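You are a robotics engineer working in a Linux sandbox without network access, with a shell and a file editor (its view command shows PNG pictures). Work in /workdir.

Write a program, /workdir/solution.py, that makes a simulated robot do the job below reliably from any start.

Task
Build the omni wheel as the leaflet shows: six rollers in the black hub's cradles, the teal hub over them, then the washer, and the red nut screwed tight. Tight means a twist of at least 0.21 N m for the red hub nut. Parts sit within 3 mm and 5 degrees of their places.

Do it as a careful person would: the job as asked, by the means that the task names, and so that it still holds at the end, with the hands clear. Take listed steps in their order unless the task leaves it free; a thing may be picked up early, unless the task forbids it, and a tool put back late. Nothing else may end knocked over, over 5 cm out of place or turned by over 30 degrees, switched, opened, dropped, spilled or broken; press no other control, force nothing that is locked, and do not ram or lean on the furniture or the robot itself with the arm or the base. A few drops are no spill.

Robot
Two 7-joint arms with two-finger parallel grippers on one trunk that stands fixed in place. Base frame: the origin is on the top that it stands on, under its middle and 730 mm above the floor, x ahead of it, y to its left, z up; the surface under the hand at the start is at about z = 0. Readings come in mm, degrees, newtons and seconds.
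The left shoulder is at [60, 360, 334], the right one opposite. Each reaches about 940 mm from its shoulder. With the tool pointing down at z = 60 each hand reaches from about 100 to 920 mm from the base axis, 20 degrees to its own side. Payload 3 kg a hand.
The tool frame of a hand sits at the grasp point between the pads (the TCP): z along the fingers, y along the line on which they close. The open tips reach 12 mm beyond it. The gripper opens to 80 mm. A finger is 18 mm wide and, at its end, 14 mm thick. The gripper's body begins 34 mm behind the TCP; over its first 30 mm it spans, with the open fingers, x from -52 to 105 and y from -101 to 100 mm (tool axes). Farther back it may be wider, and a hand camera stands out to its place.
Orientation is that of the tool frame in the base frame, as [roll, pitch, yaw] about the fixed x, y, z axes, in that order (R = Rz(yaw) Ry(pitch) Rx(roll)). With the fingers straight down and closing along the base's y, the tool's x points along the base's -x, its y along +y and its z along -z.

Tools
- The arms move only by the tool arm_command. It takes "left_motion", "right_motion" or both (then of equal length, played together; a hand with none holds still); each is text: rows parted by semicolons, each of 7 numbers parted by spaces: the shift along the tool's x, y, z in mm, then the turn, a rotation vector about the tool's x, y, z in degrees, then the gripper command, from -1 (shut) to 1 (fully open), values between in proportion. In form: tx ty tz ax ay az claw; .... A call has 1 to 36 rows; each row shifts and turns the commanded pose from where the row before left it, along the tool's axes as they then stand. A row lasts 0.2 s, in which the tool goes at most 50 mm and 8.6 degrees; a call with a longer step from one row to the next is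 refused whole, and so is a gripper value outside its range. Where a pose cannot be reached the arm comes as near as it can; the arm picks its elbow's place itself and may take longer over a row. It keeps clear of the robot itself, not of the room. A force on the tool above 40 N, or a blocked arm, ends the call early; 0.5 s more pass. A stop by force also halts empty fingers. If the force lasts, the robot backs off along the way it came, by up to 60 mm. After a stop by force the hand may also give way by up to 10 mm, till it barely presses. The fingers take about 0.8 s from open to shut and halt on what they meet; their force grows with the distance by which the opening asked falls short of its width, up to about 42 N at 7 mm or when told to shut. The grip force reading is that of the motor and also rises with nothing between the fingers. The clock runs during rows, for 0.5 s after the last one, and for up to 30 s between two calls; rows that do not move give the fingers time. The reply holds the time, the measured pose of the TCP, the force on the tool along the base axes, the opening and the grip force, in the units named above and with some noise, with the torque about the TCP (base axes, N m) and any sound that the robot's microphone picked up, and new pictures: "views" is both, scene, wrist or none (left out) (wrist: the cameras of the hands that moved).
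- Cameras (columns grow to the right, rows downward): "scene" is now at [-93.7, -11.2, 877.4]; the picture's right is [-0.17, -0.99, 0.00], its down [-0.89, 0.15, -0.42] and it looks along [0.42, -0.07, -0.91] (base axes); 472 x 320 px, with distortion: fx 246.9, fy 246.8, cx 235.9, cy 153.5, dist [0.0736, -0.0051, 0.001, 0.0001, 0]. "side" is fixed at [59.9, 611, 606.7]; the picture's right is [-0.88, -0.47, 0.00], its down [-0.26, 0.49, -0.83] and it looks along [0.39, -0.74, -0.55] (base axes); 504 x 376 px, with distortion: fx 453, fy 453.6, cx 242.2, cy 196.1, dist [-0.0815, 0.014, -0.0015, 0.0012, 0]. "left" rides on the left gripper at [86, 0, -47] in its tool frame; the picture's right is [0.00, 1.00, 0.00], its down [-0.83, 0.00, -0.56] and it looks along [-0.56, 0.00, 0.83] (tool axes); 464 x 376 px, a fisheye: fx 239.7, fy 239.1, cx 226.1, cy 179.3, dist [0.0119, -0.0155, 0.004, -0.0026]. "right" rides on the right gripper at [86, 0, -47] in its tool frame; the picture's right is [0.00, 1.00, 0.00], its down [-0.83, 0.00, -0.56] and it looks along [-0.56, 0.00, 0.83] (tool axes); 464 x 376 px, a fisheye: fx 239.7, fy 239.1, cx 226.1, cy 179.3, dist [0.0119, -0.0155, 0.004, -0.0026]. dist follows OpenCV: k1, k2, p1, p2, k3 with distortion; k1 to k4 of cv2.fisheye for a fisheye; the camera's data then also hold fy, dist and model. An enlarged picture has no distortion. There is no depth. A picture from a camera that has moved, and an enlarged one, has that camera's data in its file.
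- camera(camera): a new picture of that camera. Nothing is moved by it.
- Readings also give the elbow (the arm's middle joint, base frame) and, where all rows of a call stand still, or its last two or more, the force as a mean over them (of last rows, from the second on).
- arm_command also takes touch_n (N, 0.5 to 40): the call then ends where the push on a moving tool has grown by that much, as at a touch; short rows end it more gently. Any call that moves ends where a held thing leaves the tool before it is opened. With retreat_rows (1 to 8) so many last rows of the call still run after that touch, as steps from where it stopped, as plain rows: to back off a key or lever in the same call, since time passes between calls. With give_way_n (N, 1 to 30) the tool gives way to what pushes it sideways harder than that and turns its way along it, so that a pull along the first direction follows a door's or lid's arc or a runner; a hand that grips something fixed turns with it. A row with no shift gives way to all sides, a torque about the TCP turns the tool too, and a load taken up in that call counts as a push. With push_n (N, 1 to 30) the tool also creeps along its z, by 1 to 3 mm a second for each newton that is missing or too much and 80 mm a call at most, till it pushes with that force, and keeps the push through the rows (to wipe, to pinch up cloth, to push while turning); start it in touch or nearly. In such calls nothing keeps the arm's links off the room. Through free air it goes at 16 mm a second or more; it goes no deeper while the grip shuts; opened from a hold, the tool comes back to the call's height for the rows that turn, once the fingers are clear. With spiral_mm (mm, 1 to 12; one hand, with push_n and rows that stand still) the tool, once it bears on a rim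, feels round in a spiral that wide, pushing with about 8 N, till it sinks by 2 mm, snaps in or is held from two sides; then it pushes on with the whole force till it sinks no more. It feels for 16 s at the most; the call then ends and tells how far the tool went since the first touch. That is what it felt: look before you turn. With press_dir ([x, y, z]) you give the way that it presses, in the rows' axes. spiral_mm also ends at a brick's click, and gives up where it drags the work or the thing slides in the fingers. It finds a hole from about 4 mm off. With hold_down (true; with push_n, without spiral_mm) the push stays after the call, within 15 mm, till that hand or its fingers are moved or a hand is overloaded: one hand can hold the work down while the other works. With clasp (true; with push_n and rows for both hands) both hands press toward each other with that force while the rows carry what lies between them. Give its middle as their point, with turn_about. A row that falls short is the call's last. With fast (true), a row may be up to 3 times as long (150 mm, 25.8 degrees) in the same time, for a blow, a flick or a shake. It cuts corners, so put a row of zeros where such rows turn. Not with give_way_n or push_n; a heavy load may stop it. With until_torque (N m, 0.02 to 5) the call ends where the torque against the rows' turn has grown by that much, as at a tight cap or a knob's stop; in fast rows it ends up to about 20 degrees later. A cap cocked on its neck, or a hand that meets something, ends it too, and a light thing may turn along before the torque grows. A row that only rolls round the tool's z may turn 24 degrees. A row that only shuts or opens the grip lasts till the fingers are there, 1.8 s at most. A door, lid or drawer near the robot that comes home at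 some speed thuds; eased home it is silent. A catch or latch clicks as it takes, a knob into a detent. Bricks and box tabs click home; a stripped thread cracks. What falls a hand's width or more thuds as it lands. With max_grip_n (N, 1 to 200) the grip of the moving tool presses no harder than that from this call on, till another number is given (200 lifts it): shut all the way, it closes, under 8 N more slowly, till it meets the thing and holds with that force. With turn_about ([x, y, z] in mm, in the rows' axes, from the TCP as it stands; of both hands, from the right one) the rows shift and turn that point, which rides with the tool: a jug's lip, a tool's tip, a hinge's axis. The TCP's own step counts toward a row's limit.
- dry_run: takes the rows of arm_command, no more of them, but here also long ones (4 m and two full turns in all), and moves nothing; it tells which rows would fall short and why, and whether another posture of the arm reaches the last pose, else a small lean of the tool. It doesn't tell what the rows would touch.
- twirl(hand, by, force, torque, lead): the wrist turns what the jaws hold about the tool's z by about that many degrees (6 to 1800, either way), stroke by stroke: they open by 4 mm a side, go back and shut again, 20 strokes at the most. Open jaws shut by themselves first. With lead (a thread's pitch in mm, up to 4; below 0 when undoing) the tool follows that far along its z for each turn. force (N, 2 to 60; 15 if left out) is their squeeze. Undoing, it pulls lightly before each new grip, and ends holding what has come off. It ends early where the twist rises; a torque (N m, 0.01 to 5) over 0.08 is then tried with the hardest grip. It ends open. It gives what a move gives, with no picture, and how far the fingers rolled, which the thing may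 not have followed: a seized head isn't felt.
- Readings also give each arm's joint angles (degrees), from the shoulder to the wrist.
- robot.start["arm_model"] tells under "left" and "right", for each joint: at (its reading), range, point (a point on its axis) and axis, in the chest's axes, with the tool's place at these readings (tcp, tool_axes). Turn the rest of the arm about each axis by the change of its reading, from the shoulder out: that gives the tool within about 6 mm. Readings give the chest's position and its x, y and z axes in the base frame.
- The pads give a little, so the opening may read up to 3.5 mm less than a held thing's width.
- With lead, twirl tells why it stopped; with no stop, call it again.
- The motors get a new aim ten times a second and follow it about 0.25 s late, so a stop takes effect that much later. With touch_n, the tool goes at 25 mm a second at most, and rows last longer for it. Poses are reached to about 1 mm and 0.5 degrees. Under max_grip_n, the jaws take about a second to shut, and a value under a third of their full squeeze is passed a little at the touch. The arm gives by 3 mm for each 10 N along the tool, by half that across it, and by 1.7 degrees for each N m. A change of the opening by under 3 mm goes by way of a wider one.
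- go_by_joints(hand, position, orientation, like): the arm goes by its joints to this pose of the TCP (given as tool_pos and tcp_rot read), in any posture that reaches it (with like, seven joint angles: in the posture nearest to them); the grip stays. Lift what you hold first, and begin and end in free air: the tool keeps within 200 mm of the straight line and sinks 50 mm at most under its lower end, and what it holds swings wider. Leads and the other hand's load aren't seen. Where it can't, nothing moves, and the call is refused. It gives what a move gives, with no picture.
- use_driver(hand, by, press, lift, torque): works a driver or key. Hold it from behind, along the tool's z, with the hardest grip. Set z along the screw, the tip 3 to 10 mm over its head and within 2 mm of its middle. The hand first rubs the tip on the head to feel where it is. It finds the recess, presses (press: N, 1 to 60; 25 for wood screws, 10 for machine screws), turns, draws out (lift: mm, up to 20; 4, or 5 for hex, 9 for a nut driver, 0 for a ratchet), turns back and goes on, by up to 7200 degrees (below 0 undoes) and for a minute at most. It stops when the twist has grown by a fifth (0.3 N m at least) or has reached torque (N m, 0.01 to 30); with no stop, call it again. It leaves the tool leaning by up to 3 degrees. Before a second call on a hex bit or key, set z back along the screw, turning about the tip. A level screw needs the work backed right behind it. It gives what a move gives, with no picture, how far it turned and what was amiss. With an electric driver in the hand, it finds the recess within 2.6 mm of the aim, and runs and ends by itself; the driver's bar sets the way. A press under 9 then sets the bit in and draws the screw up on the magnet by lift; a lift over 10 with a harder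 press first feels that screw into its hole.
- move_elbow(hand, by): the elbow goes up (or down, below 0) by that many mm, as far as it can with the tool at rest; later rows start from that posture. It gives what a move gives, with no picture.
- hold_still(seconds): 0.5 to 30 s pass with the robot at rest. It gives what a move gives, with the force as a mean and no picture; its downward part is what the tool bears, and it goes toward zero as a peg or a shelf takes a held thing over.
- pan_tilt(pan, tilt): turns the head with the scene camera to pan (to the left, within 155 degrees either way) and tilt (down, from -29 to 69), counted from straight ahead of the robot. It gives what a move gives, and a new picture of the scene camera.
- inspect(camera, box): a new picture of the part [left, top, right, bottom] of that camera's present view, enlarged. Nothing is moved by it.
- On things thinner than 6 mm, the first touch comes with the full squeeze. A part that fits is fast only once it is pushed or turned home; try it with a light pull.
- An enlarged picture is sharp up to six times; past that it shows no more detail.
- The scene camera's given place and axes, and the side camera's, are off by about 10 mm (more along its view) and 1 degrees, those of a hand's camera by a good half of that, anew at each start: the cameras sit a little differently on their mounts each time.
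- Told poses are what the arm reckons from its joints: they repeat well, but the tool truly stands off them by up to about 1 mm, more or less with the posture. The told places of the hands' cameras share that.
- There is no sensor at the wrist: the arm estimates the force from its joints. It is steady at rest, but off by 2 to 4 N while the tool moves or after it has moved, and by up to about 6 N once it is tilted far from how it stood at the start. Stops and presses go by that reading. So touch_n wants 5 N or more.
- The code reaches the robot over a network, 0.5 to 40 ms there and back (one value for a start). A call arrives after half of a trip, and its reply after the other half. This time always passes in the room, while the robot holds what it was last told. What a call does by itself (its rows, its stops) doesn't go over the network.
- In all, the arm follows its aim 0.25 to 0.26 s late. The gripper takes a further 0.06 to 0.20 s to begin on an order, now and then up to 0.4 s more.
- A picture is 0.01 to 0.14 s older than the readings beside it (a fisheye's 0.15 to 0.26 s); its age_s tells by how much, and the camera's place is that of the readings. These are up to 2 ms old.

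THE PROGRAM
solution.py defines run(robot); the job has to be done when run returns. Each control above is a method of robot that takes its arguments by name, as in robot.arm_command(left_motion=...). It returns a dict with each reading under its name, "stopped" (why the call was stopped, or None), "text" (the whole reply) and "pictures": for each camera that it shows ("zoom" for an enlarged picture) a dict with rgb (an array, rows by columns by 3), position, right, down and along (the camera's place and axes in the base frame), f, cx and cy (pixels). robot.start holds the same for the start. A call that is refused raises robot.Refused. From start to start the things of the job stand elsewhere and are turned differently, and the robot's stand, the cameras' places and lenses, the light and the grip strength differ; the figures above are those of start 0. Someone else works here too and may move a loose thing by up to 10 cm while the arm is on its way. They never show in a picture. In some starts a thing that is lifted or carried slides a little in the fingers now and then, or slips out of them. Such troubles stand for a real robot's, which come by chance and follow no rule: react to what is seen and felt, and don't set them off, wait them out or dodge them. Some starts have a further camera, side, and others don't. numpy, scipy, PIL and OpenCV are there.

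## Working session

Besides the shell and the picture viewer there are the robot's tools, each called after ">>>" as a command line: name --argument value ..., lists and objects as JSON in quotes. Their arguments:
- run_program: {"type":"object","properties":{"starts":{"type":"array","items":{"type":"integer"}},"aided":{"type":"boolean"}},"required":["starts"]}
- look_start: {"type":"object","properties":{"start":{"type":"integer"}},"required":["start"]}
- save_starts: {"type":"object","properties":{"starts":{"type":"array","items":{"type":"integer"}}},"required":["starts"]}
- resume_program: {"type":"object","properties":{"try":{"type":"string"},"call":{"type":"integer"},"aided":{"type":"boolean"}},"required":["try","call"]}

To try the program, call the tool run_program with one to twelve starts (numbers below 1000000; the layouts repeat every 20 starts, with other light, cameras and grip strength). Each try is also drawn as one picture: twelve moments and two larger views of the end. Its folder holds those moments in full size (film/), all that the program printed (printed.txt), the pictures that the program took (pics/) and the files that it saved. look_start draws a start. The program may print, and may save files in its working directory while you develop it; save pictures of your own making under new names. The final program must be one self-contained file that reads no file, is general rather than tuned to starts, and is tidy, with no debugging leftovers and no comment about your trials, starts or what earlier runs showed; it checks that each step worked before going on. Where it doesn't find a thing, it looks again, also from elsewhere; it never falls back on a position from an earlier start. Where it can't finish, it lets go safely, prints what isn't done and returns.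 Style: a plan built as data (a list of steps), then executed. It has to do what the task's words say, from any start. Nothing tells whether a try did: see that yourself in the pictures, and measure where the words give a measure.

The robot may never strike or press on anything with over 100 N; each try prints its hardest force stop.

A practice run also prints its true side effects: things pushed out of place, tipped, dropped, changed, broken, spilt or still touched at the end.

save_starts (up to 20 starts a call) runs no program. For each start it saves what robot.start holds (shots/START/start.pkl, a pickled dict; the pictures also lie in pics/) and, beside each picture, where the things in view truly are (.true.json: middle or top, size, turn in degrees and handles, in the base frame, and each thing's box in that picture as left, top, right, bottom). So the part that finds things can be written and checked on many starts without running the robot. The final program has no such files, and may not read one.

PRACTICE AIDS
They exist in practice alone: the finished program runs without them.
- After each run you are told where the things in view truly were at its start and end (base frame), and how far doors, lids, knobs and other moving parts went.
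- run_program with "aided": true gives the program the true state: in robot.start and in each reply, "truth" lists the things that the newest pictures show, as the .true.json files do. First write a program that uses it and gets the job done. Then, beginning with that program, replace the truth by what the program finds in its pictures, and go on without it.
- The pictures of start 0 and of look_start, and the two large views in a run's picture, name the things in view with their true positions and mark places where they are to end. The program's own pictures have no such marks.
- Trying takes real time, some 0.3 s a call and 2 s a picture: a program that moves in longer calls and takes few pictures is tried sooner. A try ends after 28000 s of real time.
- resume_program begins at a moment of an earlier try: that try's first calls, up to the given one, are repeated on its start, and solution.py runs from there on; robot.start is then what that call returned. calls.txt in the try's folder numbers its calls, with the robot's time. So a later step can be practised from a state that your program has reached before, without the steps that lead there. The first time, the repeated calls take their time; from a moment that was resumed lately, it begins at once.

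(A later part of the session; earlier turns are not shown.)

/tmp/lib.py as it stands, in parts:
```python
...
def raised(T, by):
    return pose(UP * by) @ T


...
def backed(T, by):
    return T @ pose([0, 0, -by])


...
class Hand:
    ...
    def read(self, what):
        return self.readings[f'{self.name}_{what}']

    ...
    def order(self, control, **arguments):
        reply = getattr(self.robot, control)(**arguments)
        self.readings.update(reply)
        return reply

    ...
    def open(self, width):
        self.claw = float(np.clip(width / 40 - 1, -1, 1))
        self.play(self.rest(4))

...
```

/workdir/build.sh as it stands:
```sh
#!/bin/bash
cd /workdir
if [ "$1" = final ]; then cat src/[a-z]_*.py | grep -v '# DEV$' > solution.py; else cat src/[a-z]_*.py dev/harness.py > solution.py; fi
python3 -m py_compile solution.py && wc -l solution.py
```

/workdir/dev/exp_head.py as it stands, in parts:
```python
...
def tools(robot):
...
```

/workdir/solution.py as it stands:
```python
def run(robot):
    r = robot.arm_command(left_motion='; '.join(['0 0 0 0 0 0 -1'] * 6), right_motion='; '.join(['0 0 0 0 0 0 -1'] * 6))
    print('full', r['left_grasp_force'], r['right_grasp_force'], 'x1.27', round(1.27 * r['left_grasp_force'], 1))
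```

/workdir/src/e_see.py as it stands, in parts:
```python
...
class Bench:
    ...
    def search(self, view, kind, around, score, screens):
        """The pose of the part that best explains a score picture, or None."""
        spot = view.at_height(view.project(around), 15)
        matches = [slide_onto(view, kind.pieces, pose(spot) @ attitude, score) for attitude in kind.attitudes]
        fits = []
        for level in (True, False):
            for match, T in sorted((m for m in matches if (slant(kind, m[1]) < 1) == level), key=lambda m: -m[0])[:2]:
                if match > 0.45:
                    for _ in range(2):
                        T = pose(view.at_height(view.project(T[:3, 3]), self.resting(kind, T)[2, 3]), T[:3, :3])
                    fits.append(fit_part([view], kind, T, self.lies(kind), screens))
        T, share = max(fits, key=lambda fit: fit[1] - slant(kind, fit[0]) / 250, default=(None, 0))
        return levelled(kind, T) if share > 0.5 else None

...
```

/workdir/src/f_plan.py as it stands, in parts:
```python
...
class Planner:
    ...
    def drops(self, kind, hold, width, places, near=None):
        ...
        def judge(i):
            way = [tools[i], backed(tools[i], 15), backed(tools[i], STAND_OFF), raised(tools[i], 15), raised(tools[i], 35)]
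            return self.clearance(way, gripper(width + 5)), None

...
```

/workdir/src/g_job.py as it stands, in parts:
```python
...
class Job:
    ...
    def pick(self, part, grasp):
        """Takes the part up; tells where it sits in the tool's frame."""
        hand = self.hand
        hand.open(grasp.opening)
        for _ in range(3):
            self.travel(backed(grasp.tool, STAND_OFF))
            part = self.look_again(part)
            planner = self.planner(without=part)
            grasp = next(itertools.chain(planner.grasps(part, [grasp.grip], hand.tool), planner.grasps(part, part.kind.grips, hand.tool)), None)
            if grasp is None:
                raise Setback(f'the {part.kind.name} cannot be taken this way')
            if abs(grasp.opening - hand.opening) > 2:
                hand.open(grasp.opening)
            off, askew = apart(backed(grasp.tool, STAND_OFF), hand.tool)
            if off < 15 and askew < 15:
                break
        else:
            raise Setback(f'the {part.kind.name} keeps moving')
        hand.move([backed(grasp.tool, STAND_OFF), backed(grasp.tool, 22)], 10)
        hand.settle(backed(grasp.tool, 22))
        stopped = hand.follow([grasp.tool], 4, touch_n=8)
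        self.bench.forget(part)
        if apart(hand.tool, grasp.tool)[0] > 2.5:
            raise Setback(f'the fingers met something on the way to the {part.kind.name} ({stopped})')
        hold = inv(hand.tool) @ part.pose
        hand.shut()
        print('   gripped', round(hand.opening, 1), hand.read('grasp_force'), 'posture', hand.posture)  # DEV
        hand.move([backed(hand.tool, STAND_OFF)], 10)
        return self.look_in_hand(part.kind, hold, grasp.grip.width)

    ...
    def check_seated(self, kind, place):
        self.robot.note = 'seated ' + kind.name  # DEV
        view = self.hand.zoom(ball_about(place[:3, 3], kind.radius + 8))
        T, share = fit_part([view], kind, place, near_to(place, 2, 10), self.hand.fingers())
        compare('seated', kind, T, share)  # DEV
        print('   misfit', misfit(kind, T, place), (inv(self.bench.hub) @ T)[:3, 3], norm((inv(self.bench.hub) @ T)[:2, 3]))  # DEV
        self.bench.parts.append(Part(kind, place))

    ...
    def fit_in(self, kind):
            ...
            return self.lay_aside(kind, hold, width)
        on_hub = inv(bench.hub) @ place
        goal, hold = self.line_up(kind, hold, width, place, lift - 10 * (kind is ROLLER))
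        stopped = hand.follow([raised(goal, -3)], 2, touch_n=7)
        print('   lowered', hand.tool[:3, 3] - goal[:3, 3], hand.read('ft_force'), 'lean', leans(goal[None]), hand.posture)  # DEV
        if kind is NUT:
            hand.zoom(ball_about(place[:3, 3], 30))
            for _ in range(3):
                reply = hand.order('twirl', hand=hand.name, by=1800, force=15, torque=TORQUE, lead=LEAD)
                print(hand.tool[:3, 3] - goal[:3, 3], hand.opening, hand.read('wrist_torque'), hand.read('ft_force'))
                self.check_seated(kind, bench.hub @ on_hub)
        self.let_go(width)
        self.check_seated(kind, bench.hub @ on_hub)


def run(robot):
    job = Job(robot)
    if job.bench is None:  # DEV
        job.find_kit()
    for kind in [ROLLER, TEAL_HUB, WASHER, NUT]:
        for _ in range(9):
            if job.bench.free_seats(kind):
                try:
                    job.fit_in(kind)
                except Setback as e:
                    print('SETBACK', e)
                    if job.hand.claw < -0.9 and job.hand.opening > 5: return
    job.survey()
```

>>> run_program --starts '[39,59,79,99,119,139,159,179,199,219,239,259]' --aided true

```text
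start 39: the program ran to its end; ended at 2 s after 1 calls; force stops 0; side effects: none; picture: runs/026_start39/film.png
truly, at the start (base frame, mm): orange roller middle [459.0, 30.0, 10.0], turned 108.0 degrees; orange roller middle [203.0, 221.0, 10.0], turned -51.0 degrees; orange roller middle [240.0, 305.0, 18.0], turned -139.0 degrees; orange roller middle [200.0, -34.0, 10.0], turned 25.0 degrees; orange roller middle [469.0, 320.0, 10.0], turned -156.0 degrees; orange roller middle [404.0, 239.0, 18.0], turned -158.0 degrees; teal upper hub middle [238.0, -136.0, 16.0], turned 161.0 degrees; steel hub washer middle [368.0, -165.0, 19.0], turned -90.0 degrees; red hub nut middle [411.0, -62.0, 15.0], turned -116.0 degrees; leaflet middle [587.0, 64.0, 133.0], turned -89.0 degrees; orange club t-shirt middle [586.0, -350.0, 39.0], its own corners (two of the hem, then the upper outer ends) [[667.0, -355.0, 6.0], [591.0, -373.0, 5.0], [570.0, -252.0, 5.0], [647.0, -423.0, 7.0]], the middle of its top edge [494.0, -297.0, 6.0], 17% lying open; gray shirt tote middle [595.0, -340.0, 43.0], turned 90.0 degrees; black lower hub middle [328.0, 80.0, 31.0], turned -90.0 degrees; omni wheel kit board middle [320.0, 80.0, 12.0], turned -90.0 degrees
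truly, at the end (base frame, mm): orange roller middle [459.0, 30.0, 10.0], turned 108.0 degrees; orange roller middle [203.0, 221.0, 10.0], turned -51.0 degrees; orange roller middle [240.0, 305.0, 18.0], turned -139.0 degrees; orange roller middle [200.0, -34.0, 10.0], turned 25.0 degrees; orange roller middle [469.0, 320.0, 10.0], turned -156.0 degrees; orange roller middle [404.0, 239.0, 18.0], turned -158.0 degrees; teal upper hub middle [238.0, -136.0, 16.0], turned 161.0 degrees; steel hub washer middle [368.0, -165.0, 19.0], turned -90.0 degrees; red hub nut middle [411.0, -62.0, 15.0], turned -116.0 degrees; leaflet middle [587.0, 64.0, 133.0], turned -89.0 degrees; orange club t-shirt middle [586.0, -350.0, 39.0], its own corners (two of the hem, then the upper outer ends) [[667.0, -355.0, 6.0], [591.0, -373.0, 5.0], [570.0, -252.0, 5.0], [647.0, -423.0, 7.0]], the middle of its top edge [494.0, -297.0, 6.0], 17% lying open; gray shirt tote middle [595.0, -340.0, 43.0], turned 90.0 degrees; black lower hub middle [328.0, 80.0, 31.0], turned -90.0 degrees; omni wheel kit board middle [320.0, 80.0, 12.0], turned -90.0 degrees
full 18.9 19.6 x1.27 24.0

start 59: the program ran to its end; ended at 2 s after 1 calls; force stops 0; side effects: none; picture: runs/026_start59/film.png
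truly, at the start (base frame, mm): orange roller middle [459.0, 30.0, 10.0], turned 108.0 degrees; orange roller middle [203.0, 221.0, 10.0], turned -51.0 degrees; orange roller middle [240.0, 305.0, 18.0], turned -139.0 degrees; orange roller middle [200.0, -34.0, 10.0], turned 25.0 degrees; orange roller middle [469.0, 320.0, 10.0], turned -156.0 degrees; orange roller middle [403.0, 239.0, 18.0], turned -157.0 degrees; teal upper hub middle [238.0, -136.0, 16.0], turned 161.0 degrees; steel hub washer middle [368.0, -165.0, 19.0], turned -90.0 degrees; red hub nut middle [411.0, -62.0, 15.0], turned -116.0 degrees; leaflet middle [587.0, 64.0, 133.0], turned -89.0 degrees; orange club t-shirt middle [586.0, -350.0, 39.0], its own corners (two of the hem, then the upper outer ends) [[667.0, -354.0, 6.0], [591.0, -372.0, 5.0], [570.0, -251.0, 5.0], [647.0, -423.0, 7.0]], the middle of its top edge [494.0, -297.0, 6.0], 17% lying open; gray shirt tote middle [595.0, -340.0, 43.0], turned 90.0 degrees
truly, at the end (base frame, mm): orange roller middle [459.0, 30.0, 10.0], turned 108.0 degrees; orange roller middle [203.0, 221.0, 10.0], turned -51.0 degrees; orange roller middle [240.0, 305.0, 18.0], turned -139.0 degrees; orange roller middle [200.0, -34.0, 10.0], turned 25.0 degrees; orange roller middle [469.0, 320.0, 10.0], turned -156.0 degrees; orange roller middle [403.0, 239.0, 18.0], turned -157.0 degrees; teal upper hub middle [238.0, -136.0, 16.0], turned 161.0 degrees; steel hub washer middle [368.0, -165.0, 19.0], turned -90.0 degrees; red hub nut middle [411.0, -62.0, 15.0], turned -116.0 degrees; leaflet middle [587.0, 64.0, 133.0], turned -89.0 degrees; orange club t-shirt middle [586.0, -350.0, 39.0], its own corners (two of the hem, then the upper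 outer ends) [[667.0, -354.0, 6.0], [591.0, -372.0, 5.0], [570.0, -251.0, 5.0], [647.0, -423.0, 7.0]], the middle of its top edge [494.0, -297.0, 6.0], 17% lying open; gray shirt tote middle [595.0, -340.0, 43.0], turned 90.0 degrees
full 31.8 31.9 x1.27 40.4

start 79: the program ran to its end; ended at 3 s after 1 calls; force stops 0; side effects: none; picture: runs/026_start79/film.png
truly, at the start (base frame, mm): orange roller middle [459.0, 30.0, 10.0], turned 108.0 degrees; orange roller middle [203.0, 221.0, 10.0], turned -51.0 degrees; orange roller middle [240.0, 305.0, 18.0], turned -139.0 degrees; orange roller middle [200.0, -34.0, 10.0], turned 25.0 degrees; orange roller middle [469.0, 320.0, 10.0], turned -156.0 degrees; orange roller middle [404.0, 239.0, 18.0], turned -158.0 degrees; teal upper hub middle [238.0, -136.0, 16.0], turned 161.0 degrees; steel hub washer middle [368.0, -165.0, 19.0], turned -90.0 degrees; red hub nut middle [411.0, -62.0, 15.0], turned -116.0 degrees; leaflet middle [587.0, 64.0, 133.0], turned -89.0 degrees; orange club t-shirt middle [586.0, -350.0, 39.0], its own corners (two of the hem, then the upper outer ends) [[667.0, -355.0, 6.0], [591.0, -373.0, 5.0], [570.0, -252.0, 5.0], [647.0, -423.0, 7.0]], the middle of its top edge [494.0, -297.0, 6.0], 17% lying open; gray shirt tote middle [595.0, -340.0, 43.0], turned 90.0 degrees; black lower hub middle [328.0, 80.0, 31.0], turned -90.0 degrees; omni wheel kit board middle [320.0, 80.0, 12.0], turned -90.0 degrees
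truly, at the end (base frame, mm): orange roller middle [459.0, 30.0, 10.0], turned 108.0 degrees; orange roller middle [203.0, 221.0, 10.0], turned -51.0 degrees; orange roller middle [240.0, 305.0, 18.0], turned -139.0 degrees; orange roller middle [200.0, -34.0, 10.0], turned 25.0 degrees; orange roller middle [469.0, 320.0, 10.0], turned -156.0 degrees; orange roller middle [404.0, 239.0, 18.0], turned -158.0 degrees; teal upper hub middle [238.0, -136.0, 16.0], turned 161.0 degrees; steel hub washer middle [368.0, -165.0, 19.0], turned -90.0 degrees; red hub nut middle [411.0, -62.0, 15.0], turned -116.0 degrees; leaflet middle [587.0, 64.0, 133.0], turned -89.0 degrees; orange club t-shirt middle [586.0, -350.0, 39.0], its own corners (two of the hem, then the upper outer ends) [[667.0, -355.0, 6.0], [591.0, -373.0, 5.0], [570.0, -252.0, 5.0], [647.0, -423.0, 7.0]], the middle of its top edge [494.0, -297.0, 6.0], 17% lying open; gray shirt tote middle [595.0, -340.0, 43.0], turned 90.0 degrees; black lower hub middle [328.0, 80.0, 31.0], turned -90.0 degrees; omni wheel kit board middle [320.0, 80.0, 12.0], turned -90.0 degrees
full 21.7 22.0 x1.27 27.6

start 99: the program ran to its end; ended at 3 s after 1 calls; force stops 0; side effects: none; picture: runs/026_start99/film.png
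truly, at the start (base frame, mm): orange roller middle [459.0, 30.0, 10.0], turned 108.0 degrees; orange roller middle [203.0, 221.0, 10.0], turned -51.0 degrees; orange roller middle [240.0, 305.0, 18.0], turned -139.0 degrees; orange roller middle [200.0, -34.0, 10.0], turned 25.0 degrees; orange roller middle [469.0, 320.0, 10.0], turned -156.0 degrees; orange roller middle [404.0, 239.0, 18.0], turned -158.0 degrees; teal upper hub middle [238.0, -136.0, 16.0], turned 161.0 degrees; steel hub washer middle [368.0, -165.0, 19.0], turned -90.0 degrees; red hub nut middle [411.0, -62.0, 15.0], turned -116.0 degrees; orange club t-shirt middle [586.0, -350.0, 39.0], its own corners (two of the hem, then the upper outer ends) [[667.0, -355.0, 6.0], [591.0, -373.0, 5.0], [570.0, -252.0, 5.0], [647.0, -423.0, 7.0]], the middle of its top edge [494.0, -297.0, 6.0], 17% lying open; leaflet middle [587.0, 64.0, 133.0], turned -89.0 degrees; gray shirt tote middle [595.0, -340.0, 43.0], turned 90.0 degrees
truly, at the end (base frame, mm): orange roller middle [459.0, 30.0, 10.0], turned 108.0 degrees; orange roller middle [203.0, 221.0, 10.0], turned -51.0 degrees; orange roller middle [240.0, 305.0, 18.0], turned -139.0 degrees; orange roller middle [200.0, -34.0, 10.0], turned 25.0 degrees; orange roller middle [469.0, 320.0, 10.0], turned -156.0 degrees; orange roller middle [404.0, 239.0, 18.0], turned -158.0 degrees; teal upper hub middle [238.0, -136.0, 16.0], turned 161.0 degrees; steel hub washer middle [368.0, -165.0, 19.0], turned -90.0 degrees; red hub nut middle [411.0, -62.0, 15.0], turned -116.0 degrees; orange club t-shirt middle [586.0, -350.0, 39.0], its own corners (two of the hem, then the upper outer ends) [[667.0, -355.0, 6.0], [591.0, -373.0, 5.0],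 [570.0, -252.0, 5.0], [647.0, -423.0, 7.0]], the middle of its top edge [494.0, -297.0, 6.0], 17% lying open; leaflet middle [587.0, 64.0, 133.0], turned -89.0 degrees; gray shirt tote middle [595.0, -340.0, 43.0], turned 90.0 degrees
full 32.9 33.4 x1.27 41.8

start 119: the program ran to its end; ended at 3 s after 1 calls; force stops 0; side effects: none; picture: runs/026_start119/film.png
truly, at the start (base frame, mm): orange roller middle [459.0, 30.0, 10.0], turned 108.0 degrees; orange roller middle [203.0, 221.0, 10.0], turned -51.0 degrees; orange roller middle [240.0, 305.0, 18.0], turned -139.0 degrees; orange roller middle [200.0, -34.0, 10.0], turned 25.0 degrees; orange roller middle [469.0, 320.0, 10.0], turned -156.0 degrees; orange roller middle [403.0, 239.0, 18.0], turned -157.0 degrees; teal upper hub middle [238.0, -136.0, 16.0], turned 161.0 degrees; steel hub washer middle [368.0, -165.0, 19.0], turned -90.0 degrees; red hub nut middle [411.0, -62.0, 15.0], turned -116.0 degrees; leaflet middle [587.0, 64.0, 133.0], turned -89.0 degrees; orange club t-shirt middle [586.0, -350.0, 39.0], its own corners (two of the hem, then the upper outer ends) [[667.0, -354.0, 6.0], [591.0, -372.0, 5.0], [570.0, -251.0, 5.0], [647.0, -423.0, 7.0]], the middle of its top edge [494.0, -297.0, 6.0], 17% lying open; gray shirt tote middle [595.0, -340.0, 43.0], turned 90.0 degrees; black lower hub middle [328.0, 80.0, 31.0], turned -90.0 degrees; omni wheel kit board middle [320.0, 80.0, 12.0], turned -90.0 degrees
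truly, at the end (base frame, mm): orange roller middle [459.0, 30.0, 10.0], turned 108.0 degrees; orange roller middle [203.0, 221.0, 10.0], turned -51.0 degrees; orange roller middle [240.0, 305.0, 18.0], turned -139.0 degrees; orange roller middle [200.0, -34.0, 10.0], turned 25.0 degrees; orange roller middle [469.0, 320.0, 10.0], turned -156.0 degrees; orange roller middle [403.0, 239.0, 18.0], turned -157.0 degrees; teal upper hub middle [238.0, -136.0, 16.0], turned 161.0 degrees; steel hub washer middle [368.0, -165.0, 19.0], turned -90.0 degrees; red hub nut middle [411.0, -62.0, 15.0], turned -116.0 degrees; leaflet middle [587.0, 64.0, 133.0], turned -89.0 degrees; orange club t-shirt middle [586.0, -350.0, 39.0], its own corners (two of the hem, then the upper outer ends) [[667.0, -354.0, 6.0], [591.0, -372.0, 5.0], [570.0, -251.0, 5.0], [647.0, -423.0, 7.0]], the middle of its top edge [494.0, -297.0, 6.0], 17% lying open; gray shirt tote middle [595.0, -340.0, 43.0], turned 90.0 degrees; black lower hub middle [328.0, 80.0, 31.0], turned -90.0 degrees; omni wheel kit board middle [320.0, 80.0, 12.0], turned -90.0 degrees
full 20.5 18.2 x1.27 26.0

start 139: the program ran to its end; ended at 3 s after 1 calls; force stops 0; side effects: none; picture: runs/026_start139/film.png
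truly, at the start (base frame, mm): orange roller middle [459.0, 30.0, 10.0], turned 108.0 degrees; orange roller middle [203.0, 221.0, 10.0], turned -51.0 degrees; orange roller middle [240.0, 305.0, 18.0], turned -139.0 degrees; orange roller middle [200.0, -34.0, 10.0], turned 25.0 degrees; orange roller middle [469.0, 320.0, 10.0], turned -156.0 degrees; orange roller middle [403.0, 239.0, 18.0], turned -157.0 degrees; teal upper hub middle [238.0, -136.0, 16.0], turned 161.0 degrees; steel hub washer middle [368.0, -165.0, 19.0], turned -90.0 degrees; red hub nut middle [411.0, -62.0, 15.0], turned -116.0 degrees; leaflet middle [587.0, 64.0, 133.0], turned -89.0 degrees; orange club t-shirt middle [586.0, -350.0, 39.0], its own corners (two of the hem, then the upper outer ends) [[667.0, -354.0, 6.0], [591.0, -372.0, 5.0], [570.0, -251.0, 5.0], [647.0, -423.0, 7.0]], the middle of its top edge [494.0, -297.0, 6.0], 17% lying open; gray shirt tote middle [595.0, -340.0, 43.0], turned 90.0 degrees; black lower hub middle [328.0, 80.0, 31.0], turned -90.0 degrees; omni wheel kit board middle [320.0, 80.0, 12.0], turned -90.0 degrees
truly, at the end (base frame, mm): orange roller middle [459.0, 30.0, 10.0], turned 108.0 degrees; orange roller middle [203.0, 221.0, 10.0], turned -51.0 degrees; orange roller middle [240.0, 305.0, 18.0], turned -139.0 degrees; orange roller middle [200.0, -34.0, 10.0], turned 25.0 degrees; orange roller middle [469.0, 320.0, 10.0], turned -156.0 degrees; orange roller middle [403.0, 239.0, 18.0], turned -157.0 degrees; teal upper hub middle [238.0, -136.0, 16.0], turned 161.0 degrees; steel hub washer middle [368.0, -165.0, 19.0], turned -90.0 degrees; red hub nut middle [411.0, -62.0, 15.0], turned -116.0 degrees; leaflet middle [587.0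, 64.0, 133.0], turned -89.0 degrees; orange club t-shirt middle [586.0, -350.0, 39.0], its own corners (two of the hem, then the upper outer ends) [[667.0, -354.0, 6.0], [591.0, -372.0, 5.0], [570.0, -251.0, 5.0], [647.0, -423.0, 7.0]], the middle of its top edge [494.0, -297.0, 6.0], 17% lying open; gray shirt tote middle [595.0, -340.0, 43.0], turned 90.0 degrees; black lower hub middle [328.0, 80.0, 31.0], turned -90.0 degrees; omni wheel kit board middle [320.0, 80.0, 12.0], turned -90.0 degrees
full 21.6 21.5 x1.27 27.4

start 159: the program ran to its end; ended at 3 s after 1 calls; force stops 0; side effects: none; picture: runs/026_start159/film.png
truly, at the start (base frame, mm): orange roller middle [459.0, 30.0, 10.0], turned 108.0 degrees; orange roller middle [203.0, 221.0, 10.0], turned -51.0 degrees; orange roller middle [240.0, 305.0, 18.0], turned -139.0 degrees; orange roller middle [200.0, -34.0, 10.0], turned 25.0 degrees; orange roller middle [469.0, 320.0, 10.0], turned -156.0 degrees; orange roller middle [404.0, 239.0, 18.0], turned -158.0 degrees; teal upper hub middle [238.0, -136.0, 16.0], turned 161.0 degrees; steel hub washer middle [368.0, -165.0, 19.0], turned -90.0 degrees; red hub nut middle [411.0, -62.0, 15.0], turned -116.0 degrees; leaflet middle [587.0, 64.0, 133.0], turned -89.0 degrees; orange club t-shirt middle [586.0, -350.0, 39.0], its own corners (two of the hem, then the upper outer ends) [[667.0, -355.0, 6.0], [591.0, -373.0, 5.0], [570.0, -252.0, 5.0], [647.0, -423.0, 7.0]], the middle of its top edge [494.0, -297.0, 6.0], 17% lying open; gray shirt tote middle [595.0, -340.0, 43.0], turned 90.0 degrees; black lower hub middle [328.0, 80.0, 31.0], turned -90.0 degrees; omni wheel kit board middle [320.0, 80.0, 12.0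], turned -90.0 degrees
truly, at the end (base frame, mm): orange roller middle [459.0, 30.0, 10.0], turned 108.0 degrees; orange roller middle [203.0, 221.0, 10.0], turned -51.0 degrees; orange roller middle [240.0, 305.0, 18.0], turned -139.0 degrees; orange roller middle [200.0, -34.0, 10.0], turned 25.0 degrees; orange roller middle [469.0, 320.0, 10.0], turned -156.0 degrees; orange roller middle [404.0, 239.0, 18.0], turned -158.0 degrees; teal upper hub middle [238.0, -136.0, 16.0], turned 161.0 degrees; steel hub washer middle [368.0, -165.0, 19.0], turned -90.0 degrees; red hub nut middle [411.0, -62.0, 15.0], turned -116.0 degrees; leaflet middle [587.0, 64.0, 133.0], turned -89.0 degrees; orange club t-shirt middle [586.0, -350.0, 39.0], its own corners (two of the hem, then the upper outer ends) [[667.0, -355.0, 6.0], [591.0, -373.0, 5.0], [570.0, -252.0, 5.0], [647.0, -423.0, 7.0]], the middle of its top edge [494.0, -297.0, 6.0], 17% lying open; gray shirt tote middle [595.0, -340.0, 43.0], turned 90.0 degrees; black lower hub middle [328.0, 80.0, 31.0], turned -90.0 degrees; omni wheel kit board middle [320.0, 80.0, 12.0], turned -90.0 degrees
full 28.9 27.8 x1.27 36.7

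start 179: the program ran to its end; ended at 3 s after 1 calls; force stops 0; side effects: none; picture: runs/026_start179/film.png
truly, at the start (base frame, mm): orange roller middle [459.0, 30.0, 10.0], turned 108.0 degrees; orange roller middle [203.0, 221.0, 10.0], turned -51.0 degrees; orange roller middle [240.0, 305.0, 18.0], turned -139.0 degrees; orange roller middle [200.0, -34.0, 10.0], turned 25.0 degrees; orange roller middle [469.0, 320.0, 10.0], turned -156.0 degrees; orange roller middle [404.0, 239.0, 18.0], turned -158.0 degrees; teal upper hub middle [238.0, -136.0, 16.0], turned 161.0 degrees; steel hub washer middle [368.0, -165.0, 19.0], turned -90.0 degrees; red hub nut middle [411.0, -62.0, 15.0], turned -116.0 degrees; leaflet middle [587.0, 64.0, 133.0], turned -89.0 degrees; orange club t-shirt middle [586.0, -350.0, 39.0], its own corners (two of the hem, then the upper outer ends) [[667.0, -355.0, 6.0], [591.0, -373.0, 5.0], [570.0, -252.0, 5.0], [647.0, -423.0, 7.0]], the middle of its top edge [494.0, -297.0, 6.0], 17% lying open; gray shirt tote middle [595.0, -340.0, 43.0], turned 90.0 degrees; black lower hub middle [328.0, 80.0, 31.0], turned -90.0 degrees; omni wheel kit board middle [320.0, 80.0, 12.0], turned -90.0 degrees
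truly, at the end (base frame, mm): orange roller middle [459.0, 30.0, 10.0], turned 108.0 degrees; orange roller middle [203.0, 221.0, 10.0], turned -51.0 degrees; orange roller middle [240.0, 305.0, 18.0], turned -139.0 degrees; orange roller middle [200.0, -34.0, 10.0], turned 25.0 degrees; orange roller middle [469.0, 320.0, 10.0], turned -156.0 degrees; orange roller middle [404.0, 239.0, 18.0], turned -158.0 degrees; teal upper hub middle [238.0, -136.0, 16.0], turned 161.0 degrees; steel hub washer middle [368.0, -165.0, 19.0], turned -90.0 degrees; red hub nut middle [411.0, -62.0, 15.0], turned -116.0 degrees; leaflet middle [587.0, 64.0, 133.0], turned -89.0 degrees; orange club t-shirt middle [586.0, -350.0, 39.0], its own corners (two of the hem, then the upper outer ends) [[667.0, -355.0, 6.0], [591.0, -373.0, 5.0], [570.0, -252.0, 5.0], [647.0, -423.0, 7.0]], the middle of its top edge [494.0, -297.0, 6.0], 17% lying open; gray shirt tote middle [595.0, -340.0, 43.0], turned 90.0 degrees; black lower hub middle [328.0, 80.0, 31.0], turned -90.0 degrees; omni wheel kit board middle [320.0, 80.0, 12.0], turned -90.0 degrees
full 30.9 29.2 x1.27 39.2

start 199: the program ran to its end; ended at 2 s after 1 calls; force stops 0; side effects: none; picture: runs/026_start199/film.png
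truly, at the start (base frame, mm): orange roller middle [459.0, 30.0, 10.0], turned 108.0 degrees; orange roller middle [203.0, 221.0, 10.0], turned -51.0 degrees; orange roller middle [240.0, 305.0, 18.0], turned -139.0 degrees; orange roller middle [200.0, -34.0, 10.0], turned 25.0 degrees; orange roller middle [469.0, 320.0, 10.0], turned -156.0 degrees; orange roller middle [403.0, 239.0, 18.0], turned -157.0 degrees; teal upper hub middle [238.0, -136.0, 16.0], turned 161.0 degrees; steel hub washer middle [368.0, -165.0, 19.0], turned -90.0 degrees; red hub nut middle [411.0, -62.0, 15.0], turned -116.0 degrees; leaflet middle [587.0, 64.0, 133.0], turned -89.0 degrees; black lower hub middle [328.0, 80.0, 31.0], turned -90.0 degrees; orange club t-shirt middle [586.0, -350.0, 39.0], its own corners (two of the hem, then the upper outer ends) [[667.0, -354.0, 6.0], [591.0, -372.0, 5.0], [570.0, -251.0, 5.0], [647.0, -423.0, 7.0]], the middle of its top edge [494.0, -297.0, 6.0], 17% lying open; gray shirt tote middle [595.0, -340.0, 43.0], turned 90.0 degrees; omni wheel kit board middle [320.0, 80.0, 12.0], turned -90.0 degrees
truly, at the end (base frame, mm): orange roller middle [459.0, 30.0, 10.0], turned 108.0 degrees; orange roller middle [203.0, 221.0, 10.0], turned -51.0 degrees; orange roller middle [240.0, 305.0, 18.0], turned -139.0 degrees; orange roller middle [200.0, -34.0, 10.0], turned 25.0 degrees; orange roller middle [469.0, 320.0, 10.0], turned -156.0 degrees; orange roller middle [403.0, 239.0, 18.0], turned -157.0 degrees; teal upper hub middle [238.0, -136.0, 16.0], turned 161.0 degrees; steel hub washer middle [368.0, -165.0, 19.0], turned -90.0 degrees; red hub nut middle [411.0, -62.0, 15.0], turned -116.0 degrees; leaflet middle [587.0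, 64.0, 133.0], turned -89.0 degrees; black lower hub middle [328.0, 80.0, 31.0], turned -90.0 degrees; orange club t-shirt middle [586.0, -350.0, 39.0], its own corners (two of the hem, then the upper outer ends) [[667.0, -354.0, 6.0], [591.0, -372.0, 5.0], [570.0, -251.0, 5.0], [647.0, -423.0, 7.0]], the middle of its top edge [494.0, -297.0, 6.0], 17% lying open; gray shirt tote middle [595.0, -340.0, 43.0], turned 90.0 degrees; omni wheel kit board middle [320.0, 80.0, 12.0], turned -90.0 degrees
full 24.2 24.7 x1.27 30.7

start 219: the program ran to its end; ended at 2 s after 1 calls; force stops 0; side effects: none; picture: runs/026_start219/film.png
truly, at the start (base frame, mm): orange roller middle [459.0, 30.0, 10.0], turned 108.0 degrees; orange roller middle [203.0, 221.0, 10.0], turned -51.0 degrees; orange roller middle [240.0, 305.0, 18.0], turned -139.0 degrees; orange roller middle [200.0, -34.0, 10.0], turned 25.0 degrees; orange roller middle [469.0, 320.0, 10.0], turned -156.0 degrees; orange roller middle [404.0, 239.0, 18.0], turned -158.0 degrees; teal upper hub middle [238.0, -136.0, 16.0], turned 161.0 degrees; steel hub washer middle [368.0, -165.0, 19.0], turned -90.0 degrees; red hub nut middle [411.0, -62.0, 15.0], turned -116.0 degrees; leaflet middle [587.0, 64.0, 133.0], turned -89.0 degrees; orange club t-shirt middle [586.0, -350.0, 39.0], its own corners (two of the hem, then the upper outer ends) [[667.0, -355.0, 6.0], [591.0, -373.0, 5.0], [570.0, -252.0, 5.0], [647.0, -423.0, 7.0]], the middle of its top edge [494.0, -297.0, 6.0], 17% lying open; gray shirt tote middle [595.0, -340.0, 43.0], turned 90.0 degrees; black lower hub middle [328.0, 80.0, 31.0], turned -90.0 degrees
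truly, at the end (base frame, mm): orange roller middle [459.0, 30.0, 10.0], turned 108.0 degrees; orange roller middle [203.0, 221.0, 10.0], turned -51.0 degrees; orange roller middle [240.0, 305.0, 18.0], turned -139.0 degrees; orange roller middle [200.0, -34.0, 10.0], turned 25.0 degrees; orange roller middle [469.0, 320.0, 10.0], turned -156.0 degrees; orange roller middle [404.0, 239.0, 18.0], turned -158.0 degrees; teal upper hub middle [238.0, -136.0, 16.0], turned 161.0 degrees; steel hub washer middle [368.0, -165.0, 19.0], turned -90.0 degrees; red hub nut middle [411.0, -62.0, 15.0], turned -116.0 degrees; leaflet middle [587.0, 64.0, 133.0], turned -89.0 degrees; orange club t-shirt middle [586.0, -350.0, 39.0], its own corners (two of the hem, then the upper outer ends) [[667.0, -355.0, 6.0], [591.0, -373.0, 5.0], [570.0, -252.0, 5.0], [647.0, -423.0, 7.0]], the middle of its top edge [494.0, -297.0, 6.0], 17% lying open; gray shirt tote middle [595.0, -340.0, 43.0], turned 90.0 degrees; black lower hub middle [328.0, 80.0, 31.0], turned -90.0 degrees
full 28.8 28.6 x1.27 36.6

start 239: the program ran to its end; ended at 2 s after 1 calls; force stops 0; side effects: none; picture: runs/026_start239/film.png
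truly, at the start (base frame, mm): orange roller middle [459.0, 30.0, 10.0], turned 108.0 degrees; orange roller middle [203.0, 221.0, 10.0], turned -51.0 degrees; orange roller middle [240.0, 305.0, 18.0], turned -139.0 degrees; orange roller middle [200.0, -34.0, 10.0], turned 25.0 degrees; orange roller middle [469.0, 320.0, 10.0], turned -156.0 degrees; orange roller middle [404.0, 239.0, 18.0], turned -158.0 degrees; teal upper hub middle [238.0, -136.0, 16.0], turned 161.0 degrees; steel hub washer middle [368.0, -165.0, 19.0], turned -90.0 degrees; red hub nut middle [411.0, -62.0, 15.0], turned -116.0 degrees; leaflet middle [587.0, 64.0, 133.0], turned -89.0 degrees; orange club t-shirt middle [586.0, -350.0, 39.0], its own corners (two of the hem, then the upper outer ends) [[667.0, -355.0, 6.0], [591.0, -373.0, 5.0], [570.0, -252.0, 5.0], [647.0, -423.0, 7.0]], the middle of its top edge [494.0, -297.0, 6.0], 17% lying open; gray shirt tote middle [595.0, -340.0, 43.0], turned 90.0 degrees; black lower hub middle [328.0, 80.0, 31.0], turned -90.0 degrees; omni wheel kit board middle [320.0, 80.0, 12.0], turned -90.0 degrees
truly, at the end (base frame, mm): orange roller middle [459.0, 30.0, 10.0], turned 108.0 degrees; orange roller middle [203.0, 221.0, 10.0], turned -51.0 degrees; orange roller middle [240.0, 305.0, 18.0], turned -139.0 degrees; orange roller middle [200.0, -34.0, 10.0], turned 25.0 degrees; orange roller middle [469.0, 320.0, 10.0], turned -156.0 degrees; orange roller middle [404.0, 239.0, 18.0], turned -158.0 degrees; teal upper hub middle [238.0, -136.0, 16.0], turned 161.0 degrees; steel hub washer middle [368.0, -165.0, 19.0], turned -90.0 degrees; red hub nut middle [411.0, -62.0, 15.0], turned -116.0 degrees; leaflet middle [587.0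, 64.0, 133.0], turned -89.0 degrees; orange club t-shirt middle [586.0, -350.0, 39.0], its own corners (two of the hem, then the upper outer ends) [[667.0, -355.0, 6.0], [591.0, -373.0, 5.0], [570.0, -252.0, 5.0], [647.0, -423.0, 7.0]], the middle of its top edge [494.0, -297.0, 6.0], 17% lying open; gray shirt tote middle [595.0, -340.0, 43.0], turned 90.0 degrees; black lower hub middle [328.0, 80.0, 31.0], turned -90.0 degrees; omni wheel kit board middle [320.0, 80.0, 12.0], turned -90.0 degrees
full 18.3 19.4 x1.27 23.2

start 259: the program ran to its end; ended at 2 s after 1 calls; force stops 0; side effects: none; picture: runs/026_start259/film.png
truly, at the start (base frame, mm): orange roller middle [459.0, 30.0, 10.0], turned 108.0 degrees; orange roller middle [203.0, 221.0, 10.0], turned -51.0 degrees; orange roller middle [240.0, 305.0, 18.0], turned -139.0 degrees; orange roller middle [200.0, -34.0, 10.0], turned 25.0 degrees; orange roller middle [469.0, 320.0, 10.0], turned -156.0 degrees; orange roller middle [404.0, 239.0, 18.0], turned -158.0 degrees; teal upper hub middle [238.0, -136.0, 16.0], turned 161.0 degrees; steel hub washer middle [368.0, -165.0, 19.0], turned -90.0 degrees; red hub nut middle [411.0, -62.0, 15.0], turned -116.0 degrees; leaflet middle [587.0, 64.0, 133.0], turned -89.0 degrees; black lower hub middle [328.0, 80.0, 31.0], turned -90.0 degrees; orange club t-shirt middle [586.0, -350.0, 39.0], its own corners (two of the hem, then the upper outer ends) [[667.0, -355.0, 6.0], [591.0, -373.0, 5.0], [570.0, -252.0, 5.0], [647.0, -423.0, 7.0]], the middle of its top edge [494.0, -297.0, 6.0], 17% lying open; gray shirt tote middle [595.0, -340.0, 43.0], turned 90.0 degrees; omni wheel kit board middle [320.0, 80.0, 12.0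], turned -90.0 degrees
truly, at the end (base frame, mm): orange roller middle [459.0, 30.0, 10.0], turned 108.0 degrees; orange roller middle [203.0, 221.0, 10.0], turned -51.0 degrees; orange roller middle [240.0, 305.0, 18.0], turned -139.0 degrees; orange roller middle [200.0, -34.0, 10.0], turned 25.0 degrees; orange roller middle [469.0, 320.0, 10.0], turned -156.0 degrees; orange roller middle [404.0, 239.0, 18.0], turned -158.0 degrees; teal upper hub middle [238.0, -136.0, 16.0], turned 161.0 degrees; steel hub washer middle [368.0, -165.0, 19.0], turned -90.0 degrees; red hub nut middle [411.0, -62.0, 15.0], turned -116.0 degrees; leaflet middle [587.0, 64.0, 133.0], turned -89.0 degrees; black lower hub middle [328.0, 80.0, 31.0], turned -90.0 degrees; orange club t-shirt middle [586.0, -350.0, 39.0], its own corners (two of the hem, then the upper outer ends) [[667.0, -355.0, 6.0], [591.0, -373.0, 5.0], [570.0, -252.0, 5.0], [647.0, -423.0, 7.0]], the middle of its top edge [494.0, -297.0, 6.0], 17% lying open; gray shirt tote middle [595.0, -340.0, 43.0], turned 90.0 degrees; omni wheel kit board middle [320.0, 80.0, 12.0], turned -90.0 degrees
full 19.4 19.1 x1.27 24.6
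```

```bash
cd /workdir && ./build.sh && python3 - <<'E'
s=open('solution.py').read()
s=s.replace("for kind in [ROLLER, TEAL_HUB, WASHER, NUT]:","for kind in [TEAL_HUB, WASHER, NUT]:")
s=s.replace("""                reply = hand.order('twirl', hand=hand.name, by=1800, force=15, torque=TORQUE, lead=LEAD)
""","""                reply = hand.order('twirl', hand=hand.name, by=900, force=60, torque=0.3, lead=LEAD)
""").replace("for _ in range(3):\n                reply","for _ in range(2):\n                reply")
s=s.replace("""                self.check_seated(kind, bench.hub @ on_hub)
        self.let_go""","""                self.check_seated(kind, bench.hub @ on_hub)
            raise RuntimeError('stop')
        self.let_go""")
open('solution.py','w').write(s)
E
grep -n "RuntimeError\|by=900" solution.py
```

```text
1590 solution.py
1487:                reply = hand.order('twirl', hand=hand.name, by=900, force=60, torque=0.3, lead=LEAD)
1490:            raise RuntimeError('stop')
```

>>> run_program --starts '[99]' --aided true

```text
start 99: the program ran to its end; ended at 115 s after 83 calls; force stops 0; side effects: omni washer is still touched; picture: runs/027_start99/film.png
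truly, at the start (base frame, mm): orange roller middle [459.0, 30.0, 10.0], turned 108.0 degrees; orange roller middle [203.0, 221.0, 10.0], turned -51.0 degrees; orange roller middle [240.0, 305.0, 18.0], turned -139.0 degrees; orange roller middle [200.0, -34.0, 10.0], turned 25.0 degrees; orange roller middle [469.0, 320.0, 10.0], turned -156.0 degrees; orange roller middle [404.0, 239.0, 18.0], turned -158.0 degrees; teal upper hub middle [238.0, -136.0, 16.0], turned 161.0 degrees; steel hub washer middle [368.0, -165.0, 19.0], turned -90.0 degrees; red hub nut middle [411.0, -62.0, 15.0], turned -116.0 degrees; orange club t-shirt middle [586.0, -350.0, 39.0], its own corners (two of the hem, then the upper outer ends) [[667.0, -355.0, 6.0], [591.0, -373.0, 5.0], [570.0, -252.0, 5.0], [647.0, -423.0, 7.0]], the middle of its top edge [494.0, -297.0, 6.0], 17% lying open; leaflet middle [587.0, 64.0, 133.0], turned -89.0 degrees; gray shirt tote middle [595.0, -340.0, 43.0], turned 90.0 degrees
truly, at the end (base frame, mm): orange roller middle [459.0, 30.0, 10.0], turned 108.0 degrees; orange roller middle [203.0, 221.0, 10.0], turned -51.0 degrees; orange roller middle [240.0, 305.0, 18.0], turned -139.0 degrees; orange roller middle [200.0, -34.0, 10.0], turned 25.0 degrees; orange roller middle [469.0, 320.0, 10.0], turned -156.0 degrees; orange roller middle [404.0, 239.0, 18.0], turned -158.0 degrees; teal upper hub middle [328.0, 80.0, 30.0], turned 150.0 degrees; steel hub washer middle [367.0, -165.0, 59.0], turned -90.0 degrees; red hub nut middle [411.0, -62.0, 15.0], turned -116.0 degrees; black lower hub middle [328.0, 80.0, 31.0], turned -90.0 degrees; omni wheel kit board middle [320.0, 80.0, 12.0], turned -90.0 degrees; orange club t-shirt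 middle [586.0, -350.0, 39.0], its own corners (two of the hem, then the upper outer ends) [[667.0, -355.0, 6.0], [591.0, -373.0, 5.0], [570.0, -252.0, 5.0], [647.0, -423.0, 7.0]], the middle of its top edge [494.0, -297.0, 6.0], 17% lying open; gray shirt tote middle [595.0, -340.0, 43.0], turned 90.0 degrees; leaflet middle [587.0, 64.0, 133.0], turned -89.0 degrees
aw 161.0 tilt 0 z [8.0, 23.0]
   seen nut [409.5 -62.1  15.4] yaw 39.7 tilt 7.8 | err [-1.5 -0.1  0.4] true yaw -116.0 tilt 0 z [8.0, 21.0]
   seen roller [401.8 238.5  18. ] yaw 22.0 tilt 5.3 | err [-2.2 -0.5  0. ] true yaw -158.0 tilt 4 z [7.0, 29.0]
   seen roller [467.1 318.9  10.2] yaw 22.4 tilt 6.1 | err [-1.9 -1.1  0.2] true yaw -156.0 tilt 4 z [-1.0, 21.0]
   seen roller [456.9  29.7  10. ] yaw 108.4 tilt -3.4 | err [-2.1 -0.3  0. ] true yaw 108.0 tilt 4 z [-1.0, 21.0]
   seen roller [238.4 305.2  17.9] yaw 40.0 tilt -2.6 | err [-1.6  0.2 -0.1] true yaw -139.0 tilt 4 z [7.0, 29.0]
   seen roller [200.8 221.1  10.1] yaw 129.0 tilt 2.6 | err [-2.2  0.1  0.1] true yaw -51.0 tilt 90 z [-1.0, 21.0]
   seen roller [197.9 -34.1  10.1] yaw -154.7 tilt 3.5 | err [-2.1 -0.1  0.1] true yaw 25.0 tilt 4 z [-1.0, 21.0]
[39] survey t=47 cpu=9: 8 parts, 0 seated
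plan left teal hub [ 236.26 -136.34   15.57] cost 0.0 lean [0.26] grip 0.0 42
   [43] close teal hub [ 237.  -135.8   15.6] yaw 11.3 tilt 0.1 share 0.88 | err [-1.   0.2 -0.4] true yaw 161.0 tilt 0 z [8.0, 23.0]
   gripped 30.8 15.9 posture [ 54.9  30.8  13.2 129.5 -18.3  21.4  49.8]
   [52] held teal hub [ 236.5 -136.8   55.7] yaw 11.3 tilt 0.1 share 0.92 | err [-1.5  0.2 -0.3] true yaw 161.0 tilt 0 z [48.0, 63.0] in hand [ 0.03 -0.73 12.94] axis [  0.1   0.  -57.3]
   ring [-0.09 -0.18  0.4 ]
   [56] held teal hub [327.3  79.4  70.5] yaw 0.1 tilt 0.4 share 0.95 | err [-1.7 -0.6  0.5] true yaw 150.0 tilt 0 z [62.0, 78.0] in hand [ 0.06 -0.69 12.61] axis [  0.    0.1 -57.3]
   [62] arm_command stopped: stopped in row 21 (left hand): touch
   lowered [ 0.35  0.01 -0.41] [0.0, -0.2, -1.3] lean [0.09] [ 32.   15.6  10.1 156.1 -18.3   8.9  15.4]
   [65] seated teal hub [326.9  79.7  29.7] yaw 0.2 tilt 0.2 share 0.92 | err [-1.1 -0.3 -0.3] true yaw 150.0 tilt 0 z [22.0, 37.0]
   misfit (np.float64(0.383384159960847), 0.1887483014658396) [ 0.36  0.12 29.67] 0.3819293776842634
[70] survey t=96 cpu=11: 8 parts, 1 seated
plan left washer [ 367.5  -165.28   18.5 ] cost 0.0 lean [0.] grip 0.0 38
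   [74] close washer [ 366.7 -165.1   18.5] yaw 0.2 tilt 0.5 share 0.98 | err [-1.3 -0.1 -0.5] true yaw -90.0 tilt 0 z [17.0, 20.0]
   gripped 26.9 15.1 posture [ 49.8  39.    9.5 112.6 -13.2  28.8  39.1]
   [83] held washer [ 365.7 -164.8   58.7] yaw 0.3 tilt 1.5 share 0.99 | err [-1.3  0.2 -0.3] true yaw -90.0 tilt 1 z [57.0, 61.0] in hand [ 0.17 -0.46  7.89] axis [ -1.4  -1.3 -57.3]
SETBACK no place to lay the washer down
```

```bash
cd /workdir && python3 - <<'E'
s=open('solution.py').read()
a="            way = [tools[i], backed(tools[i], 15),"
assert a in s
s=s.replace(a,"            way = [raised(tools[i], 4 * (kind is WASHER)), backed(tools[i], 15),")
open('solution.py','w').write(s)
E
echo 027_start99 > dev/resume.txt; tail -18 runs/027_start99/calls.txt | head -6
```

```text
66 90.1 s dry_run
67 93.9 s arm_command
68 94.8 s go_by_joints
69 95.8 s arm_command
70 95.8 s camera
71 97.5 s arm_command
```

>>> resume_program --try "027_start99" --call 69 --aided true

```text
start 99: the program ran to its end; ended at 117 s after 18 calls; force stops 0; side effects: omni washer is still touched; picture: runs/028_start99/film.png
truly, at the start (base frame, mm): orange roller middle [459.0, 30.0, 10.0], turned 108.0 degrees; orange roller middle [203.0, 221.0, 10.0], turned -51.0 degrees; orange roller middle [240.0, 305.0, 18.0], turned -139.0 degrees; orange roller middle [200.0, -34.0, 10.0], turned 25.0 degrees; orange roller middle [469.0, 320.0, 10.0], turned -156.0 degrees; orange roller middle [404.0, 239.0, 18.0], turned -158.0 degrees; teal upper hub middle [238.0, -136.0, 16.0], turned 161.0 degrees; steel hub washer middle [368.0, -165.0, 19.0], turned -90.0 degrees; red hub nut middle [411.0, -62.0, 15.0], turned -116.0 degrees; orange club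 t-shirt middle [586.0, -350.0, 39.0], its own corners (two of the hem, then the upper outer ends) [[667.0, -355.0, 6.0], [591.0, -373.0, 5.0], [570.0, -252.0, 5.0], [647.0, -423.0, 7.0]], the middle of its top edge [494.0, -297.0, 6.0], 17% lying open; leaflet middle [587.0, 64.0, 133.0], turned -89.0 degrees; gray shirt tote middle [595.0, -340.0, 43.0], turned 90.0 degrees
truly, at the end (base frame, mm): orange roller middle [459.0, 30.0, 10.0], turned 108.0 degrees; orange roller middle [203.0, 221.0, 10.0], turned -51.0 degrees; orange roller middle [240.0, 305.0, 18.0], turned -139.0 degrees; orange roller middle [200.0, -34.0, 10.0], turned 25.0 degrees; orange roller middle [469.0, 320.0, 10.0], turned -156.0 degrees; orange roller middle [404.0, 239.0, 18.0], turned -158.0 degrees; teal upper hub middle [328.0, 80.0, 30.0], turned 150.0 degrees; steel hub washer middle [367.0, -165.0, 59.0], turned -90.0 degrees; red hub nut middle [411.0, -62.0, 15.0], turned -116.0 degrees; black lower hub middle [328.0, 80.0, 31.0], turned -90.0 degrees; omni wheel kit board middle [320.0, 80.0, 12.0], turned -90.0 degrees; orange club t-shirt middle [586.0, -350.0, 39.0], its own corners (two of the hem, then the upper outer ends) [[667.0, -355.0, 6.0], [591.0, -373.0, 5.0], [570.0, -252.0, 5.0], [647.0, -423.0, 7.0]], the middle of its top edge [494.0, -297.0, 6.0], 17% lying open; gray shirt tote middle [595.0, -340.0, 43.0], turned 90.0 degrees; leaflet middle [587.0, 64.0, 133.0], turned -89.0 degrees
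restored 027_start99 69 95.8 95.8
   seen nut [409.5 -62.1  15.4] yaw 39.7 tilt 7.8 | err [-1.5 -0.1  0.4] true yaw -116.0 tilt 0 z [8.0, 21.0]
   seen roller [401.8 238.5  18. ] yaw 22.0 tilt 5.3 | err [-2.2 -0.5  0. ] true yaw -158.0 tilt 4 z [7.0, 29.0]
   seen roller [467.1 318.9  10.2] yaw 22.4 tilt 6.1 | err [-1.9 -1.1  0.2] true yaw -156.0 tilt 4 z [-1.0, 21.0]
   seen roller [456.9  29.7  10. ] yaw 108.4 tilt -3.4 | err [-2.1 -0.3  0. ] true yaw 108.0 tilt 4 z [-1.0, 21.0]
   seen roller [238.4 305.2  17.9] yaw 40.0 tilt -2.6 | err [-1.6  0.2 -0.1] true yaw -139.0 tilt 4 z [7.0, 29.0]
   seen roller [200.8 221.1  10.1] yaw 129.0 tilt 2.6 | err [-2.2  0.1  0.1] true yaw -51.0 tilt 90 z [-1.0, 21.0]
   seen roller [197.9 -34.1  10.1] yaw -154.7 tilt 3.5 | err [-2.1 -0.1  0.1] true yaw 25.0 tilt 4 z [-1.0, 21.0]
[3] survey t=98 cpu=1: 8 parts, 1 seated
plan left washer [ 367.5  -165.28   18.5 ] cost 0.0 lean [0.] grip 0.0 38
   [7] close washer [ 366.8 -165.2   18.4] yaw 0.2 tilt 0.4 share 0.99 | err [-1.2 -0.2 -0.6] true yaw -90.0 tilt 0 z [17.0, 20.0]
   gripped 26.9 15.4 posture [ 48.5  39.5  10.8 111.7 -14.8  30.4  40.1]
   [16] held washer [ 366.1 -165.6   59.6] yaw 0.2 tilt 3.2 share 0.98 | err [-0.9 -0.6  0.6] true yaw -90.0 tilt 3 z [57.0, 62.0] in hand [-0.02 -0.4   7.29] axis [ -0.4   3.8 -57.2]
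SETBACK no place to lay the washer down
```

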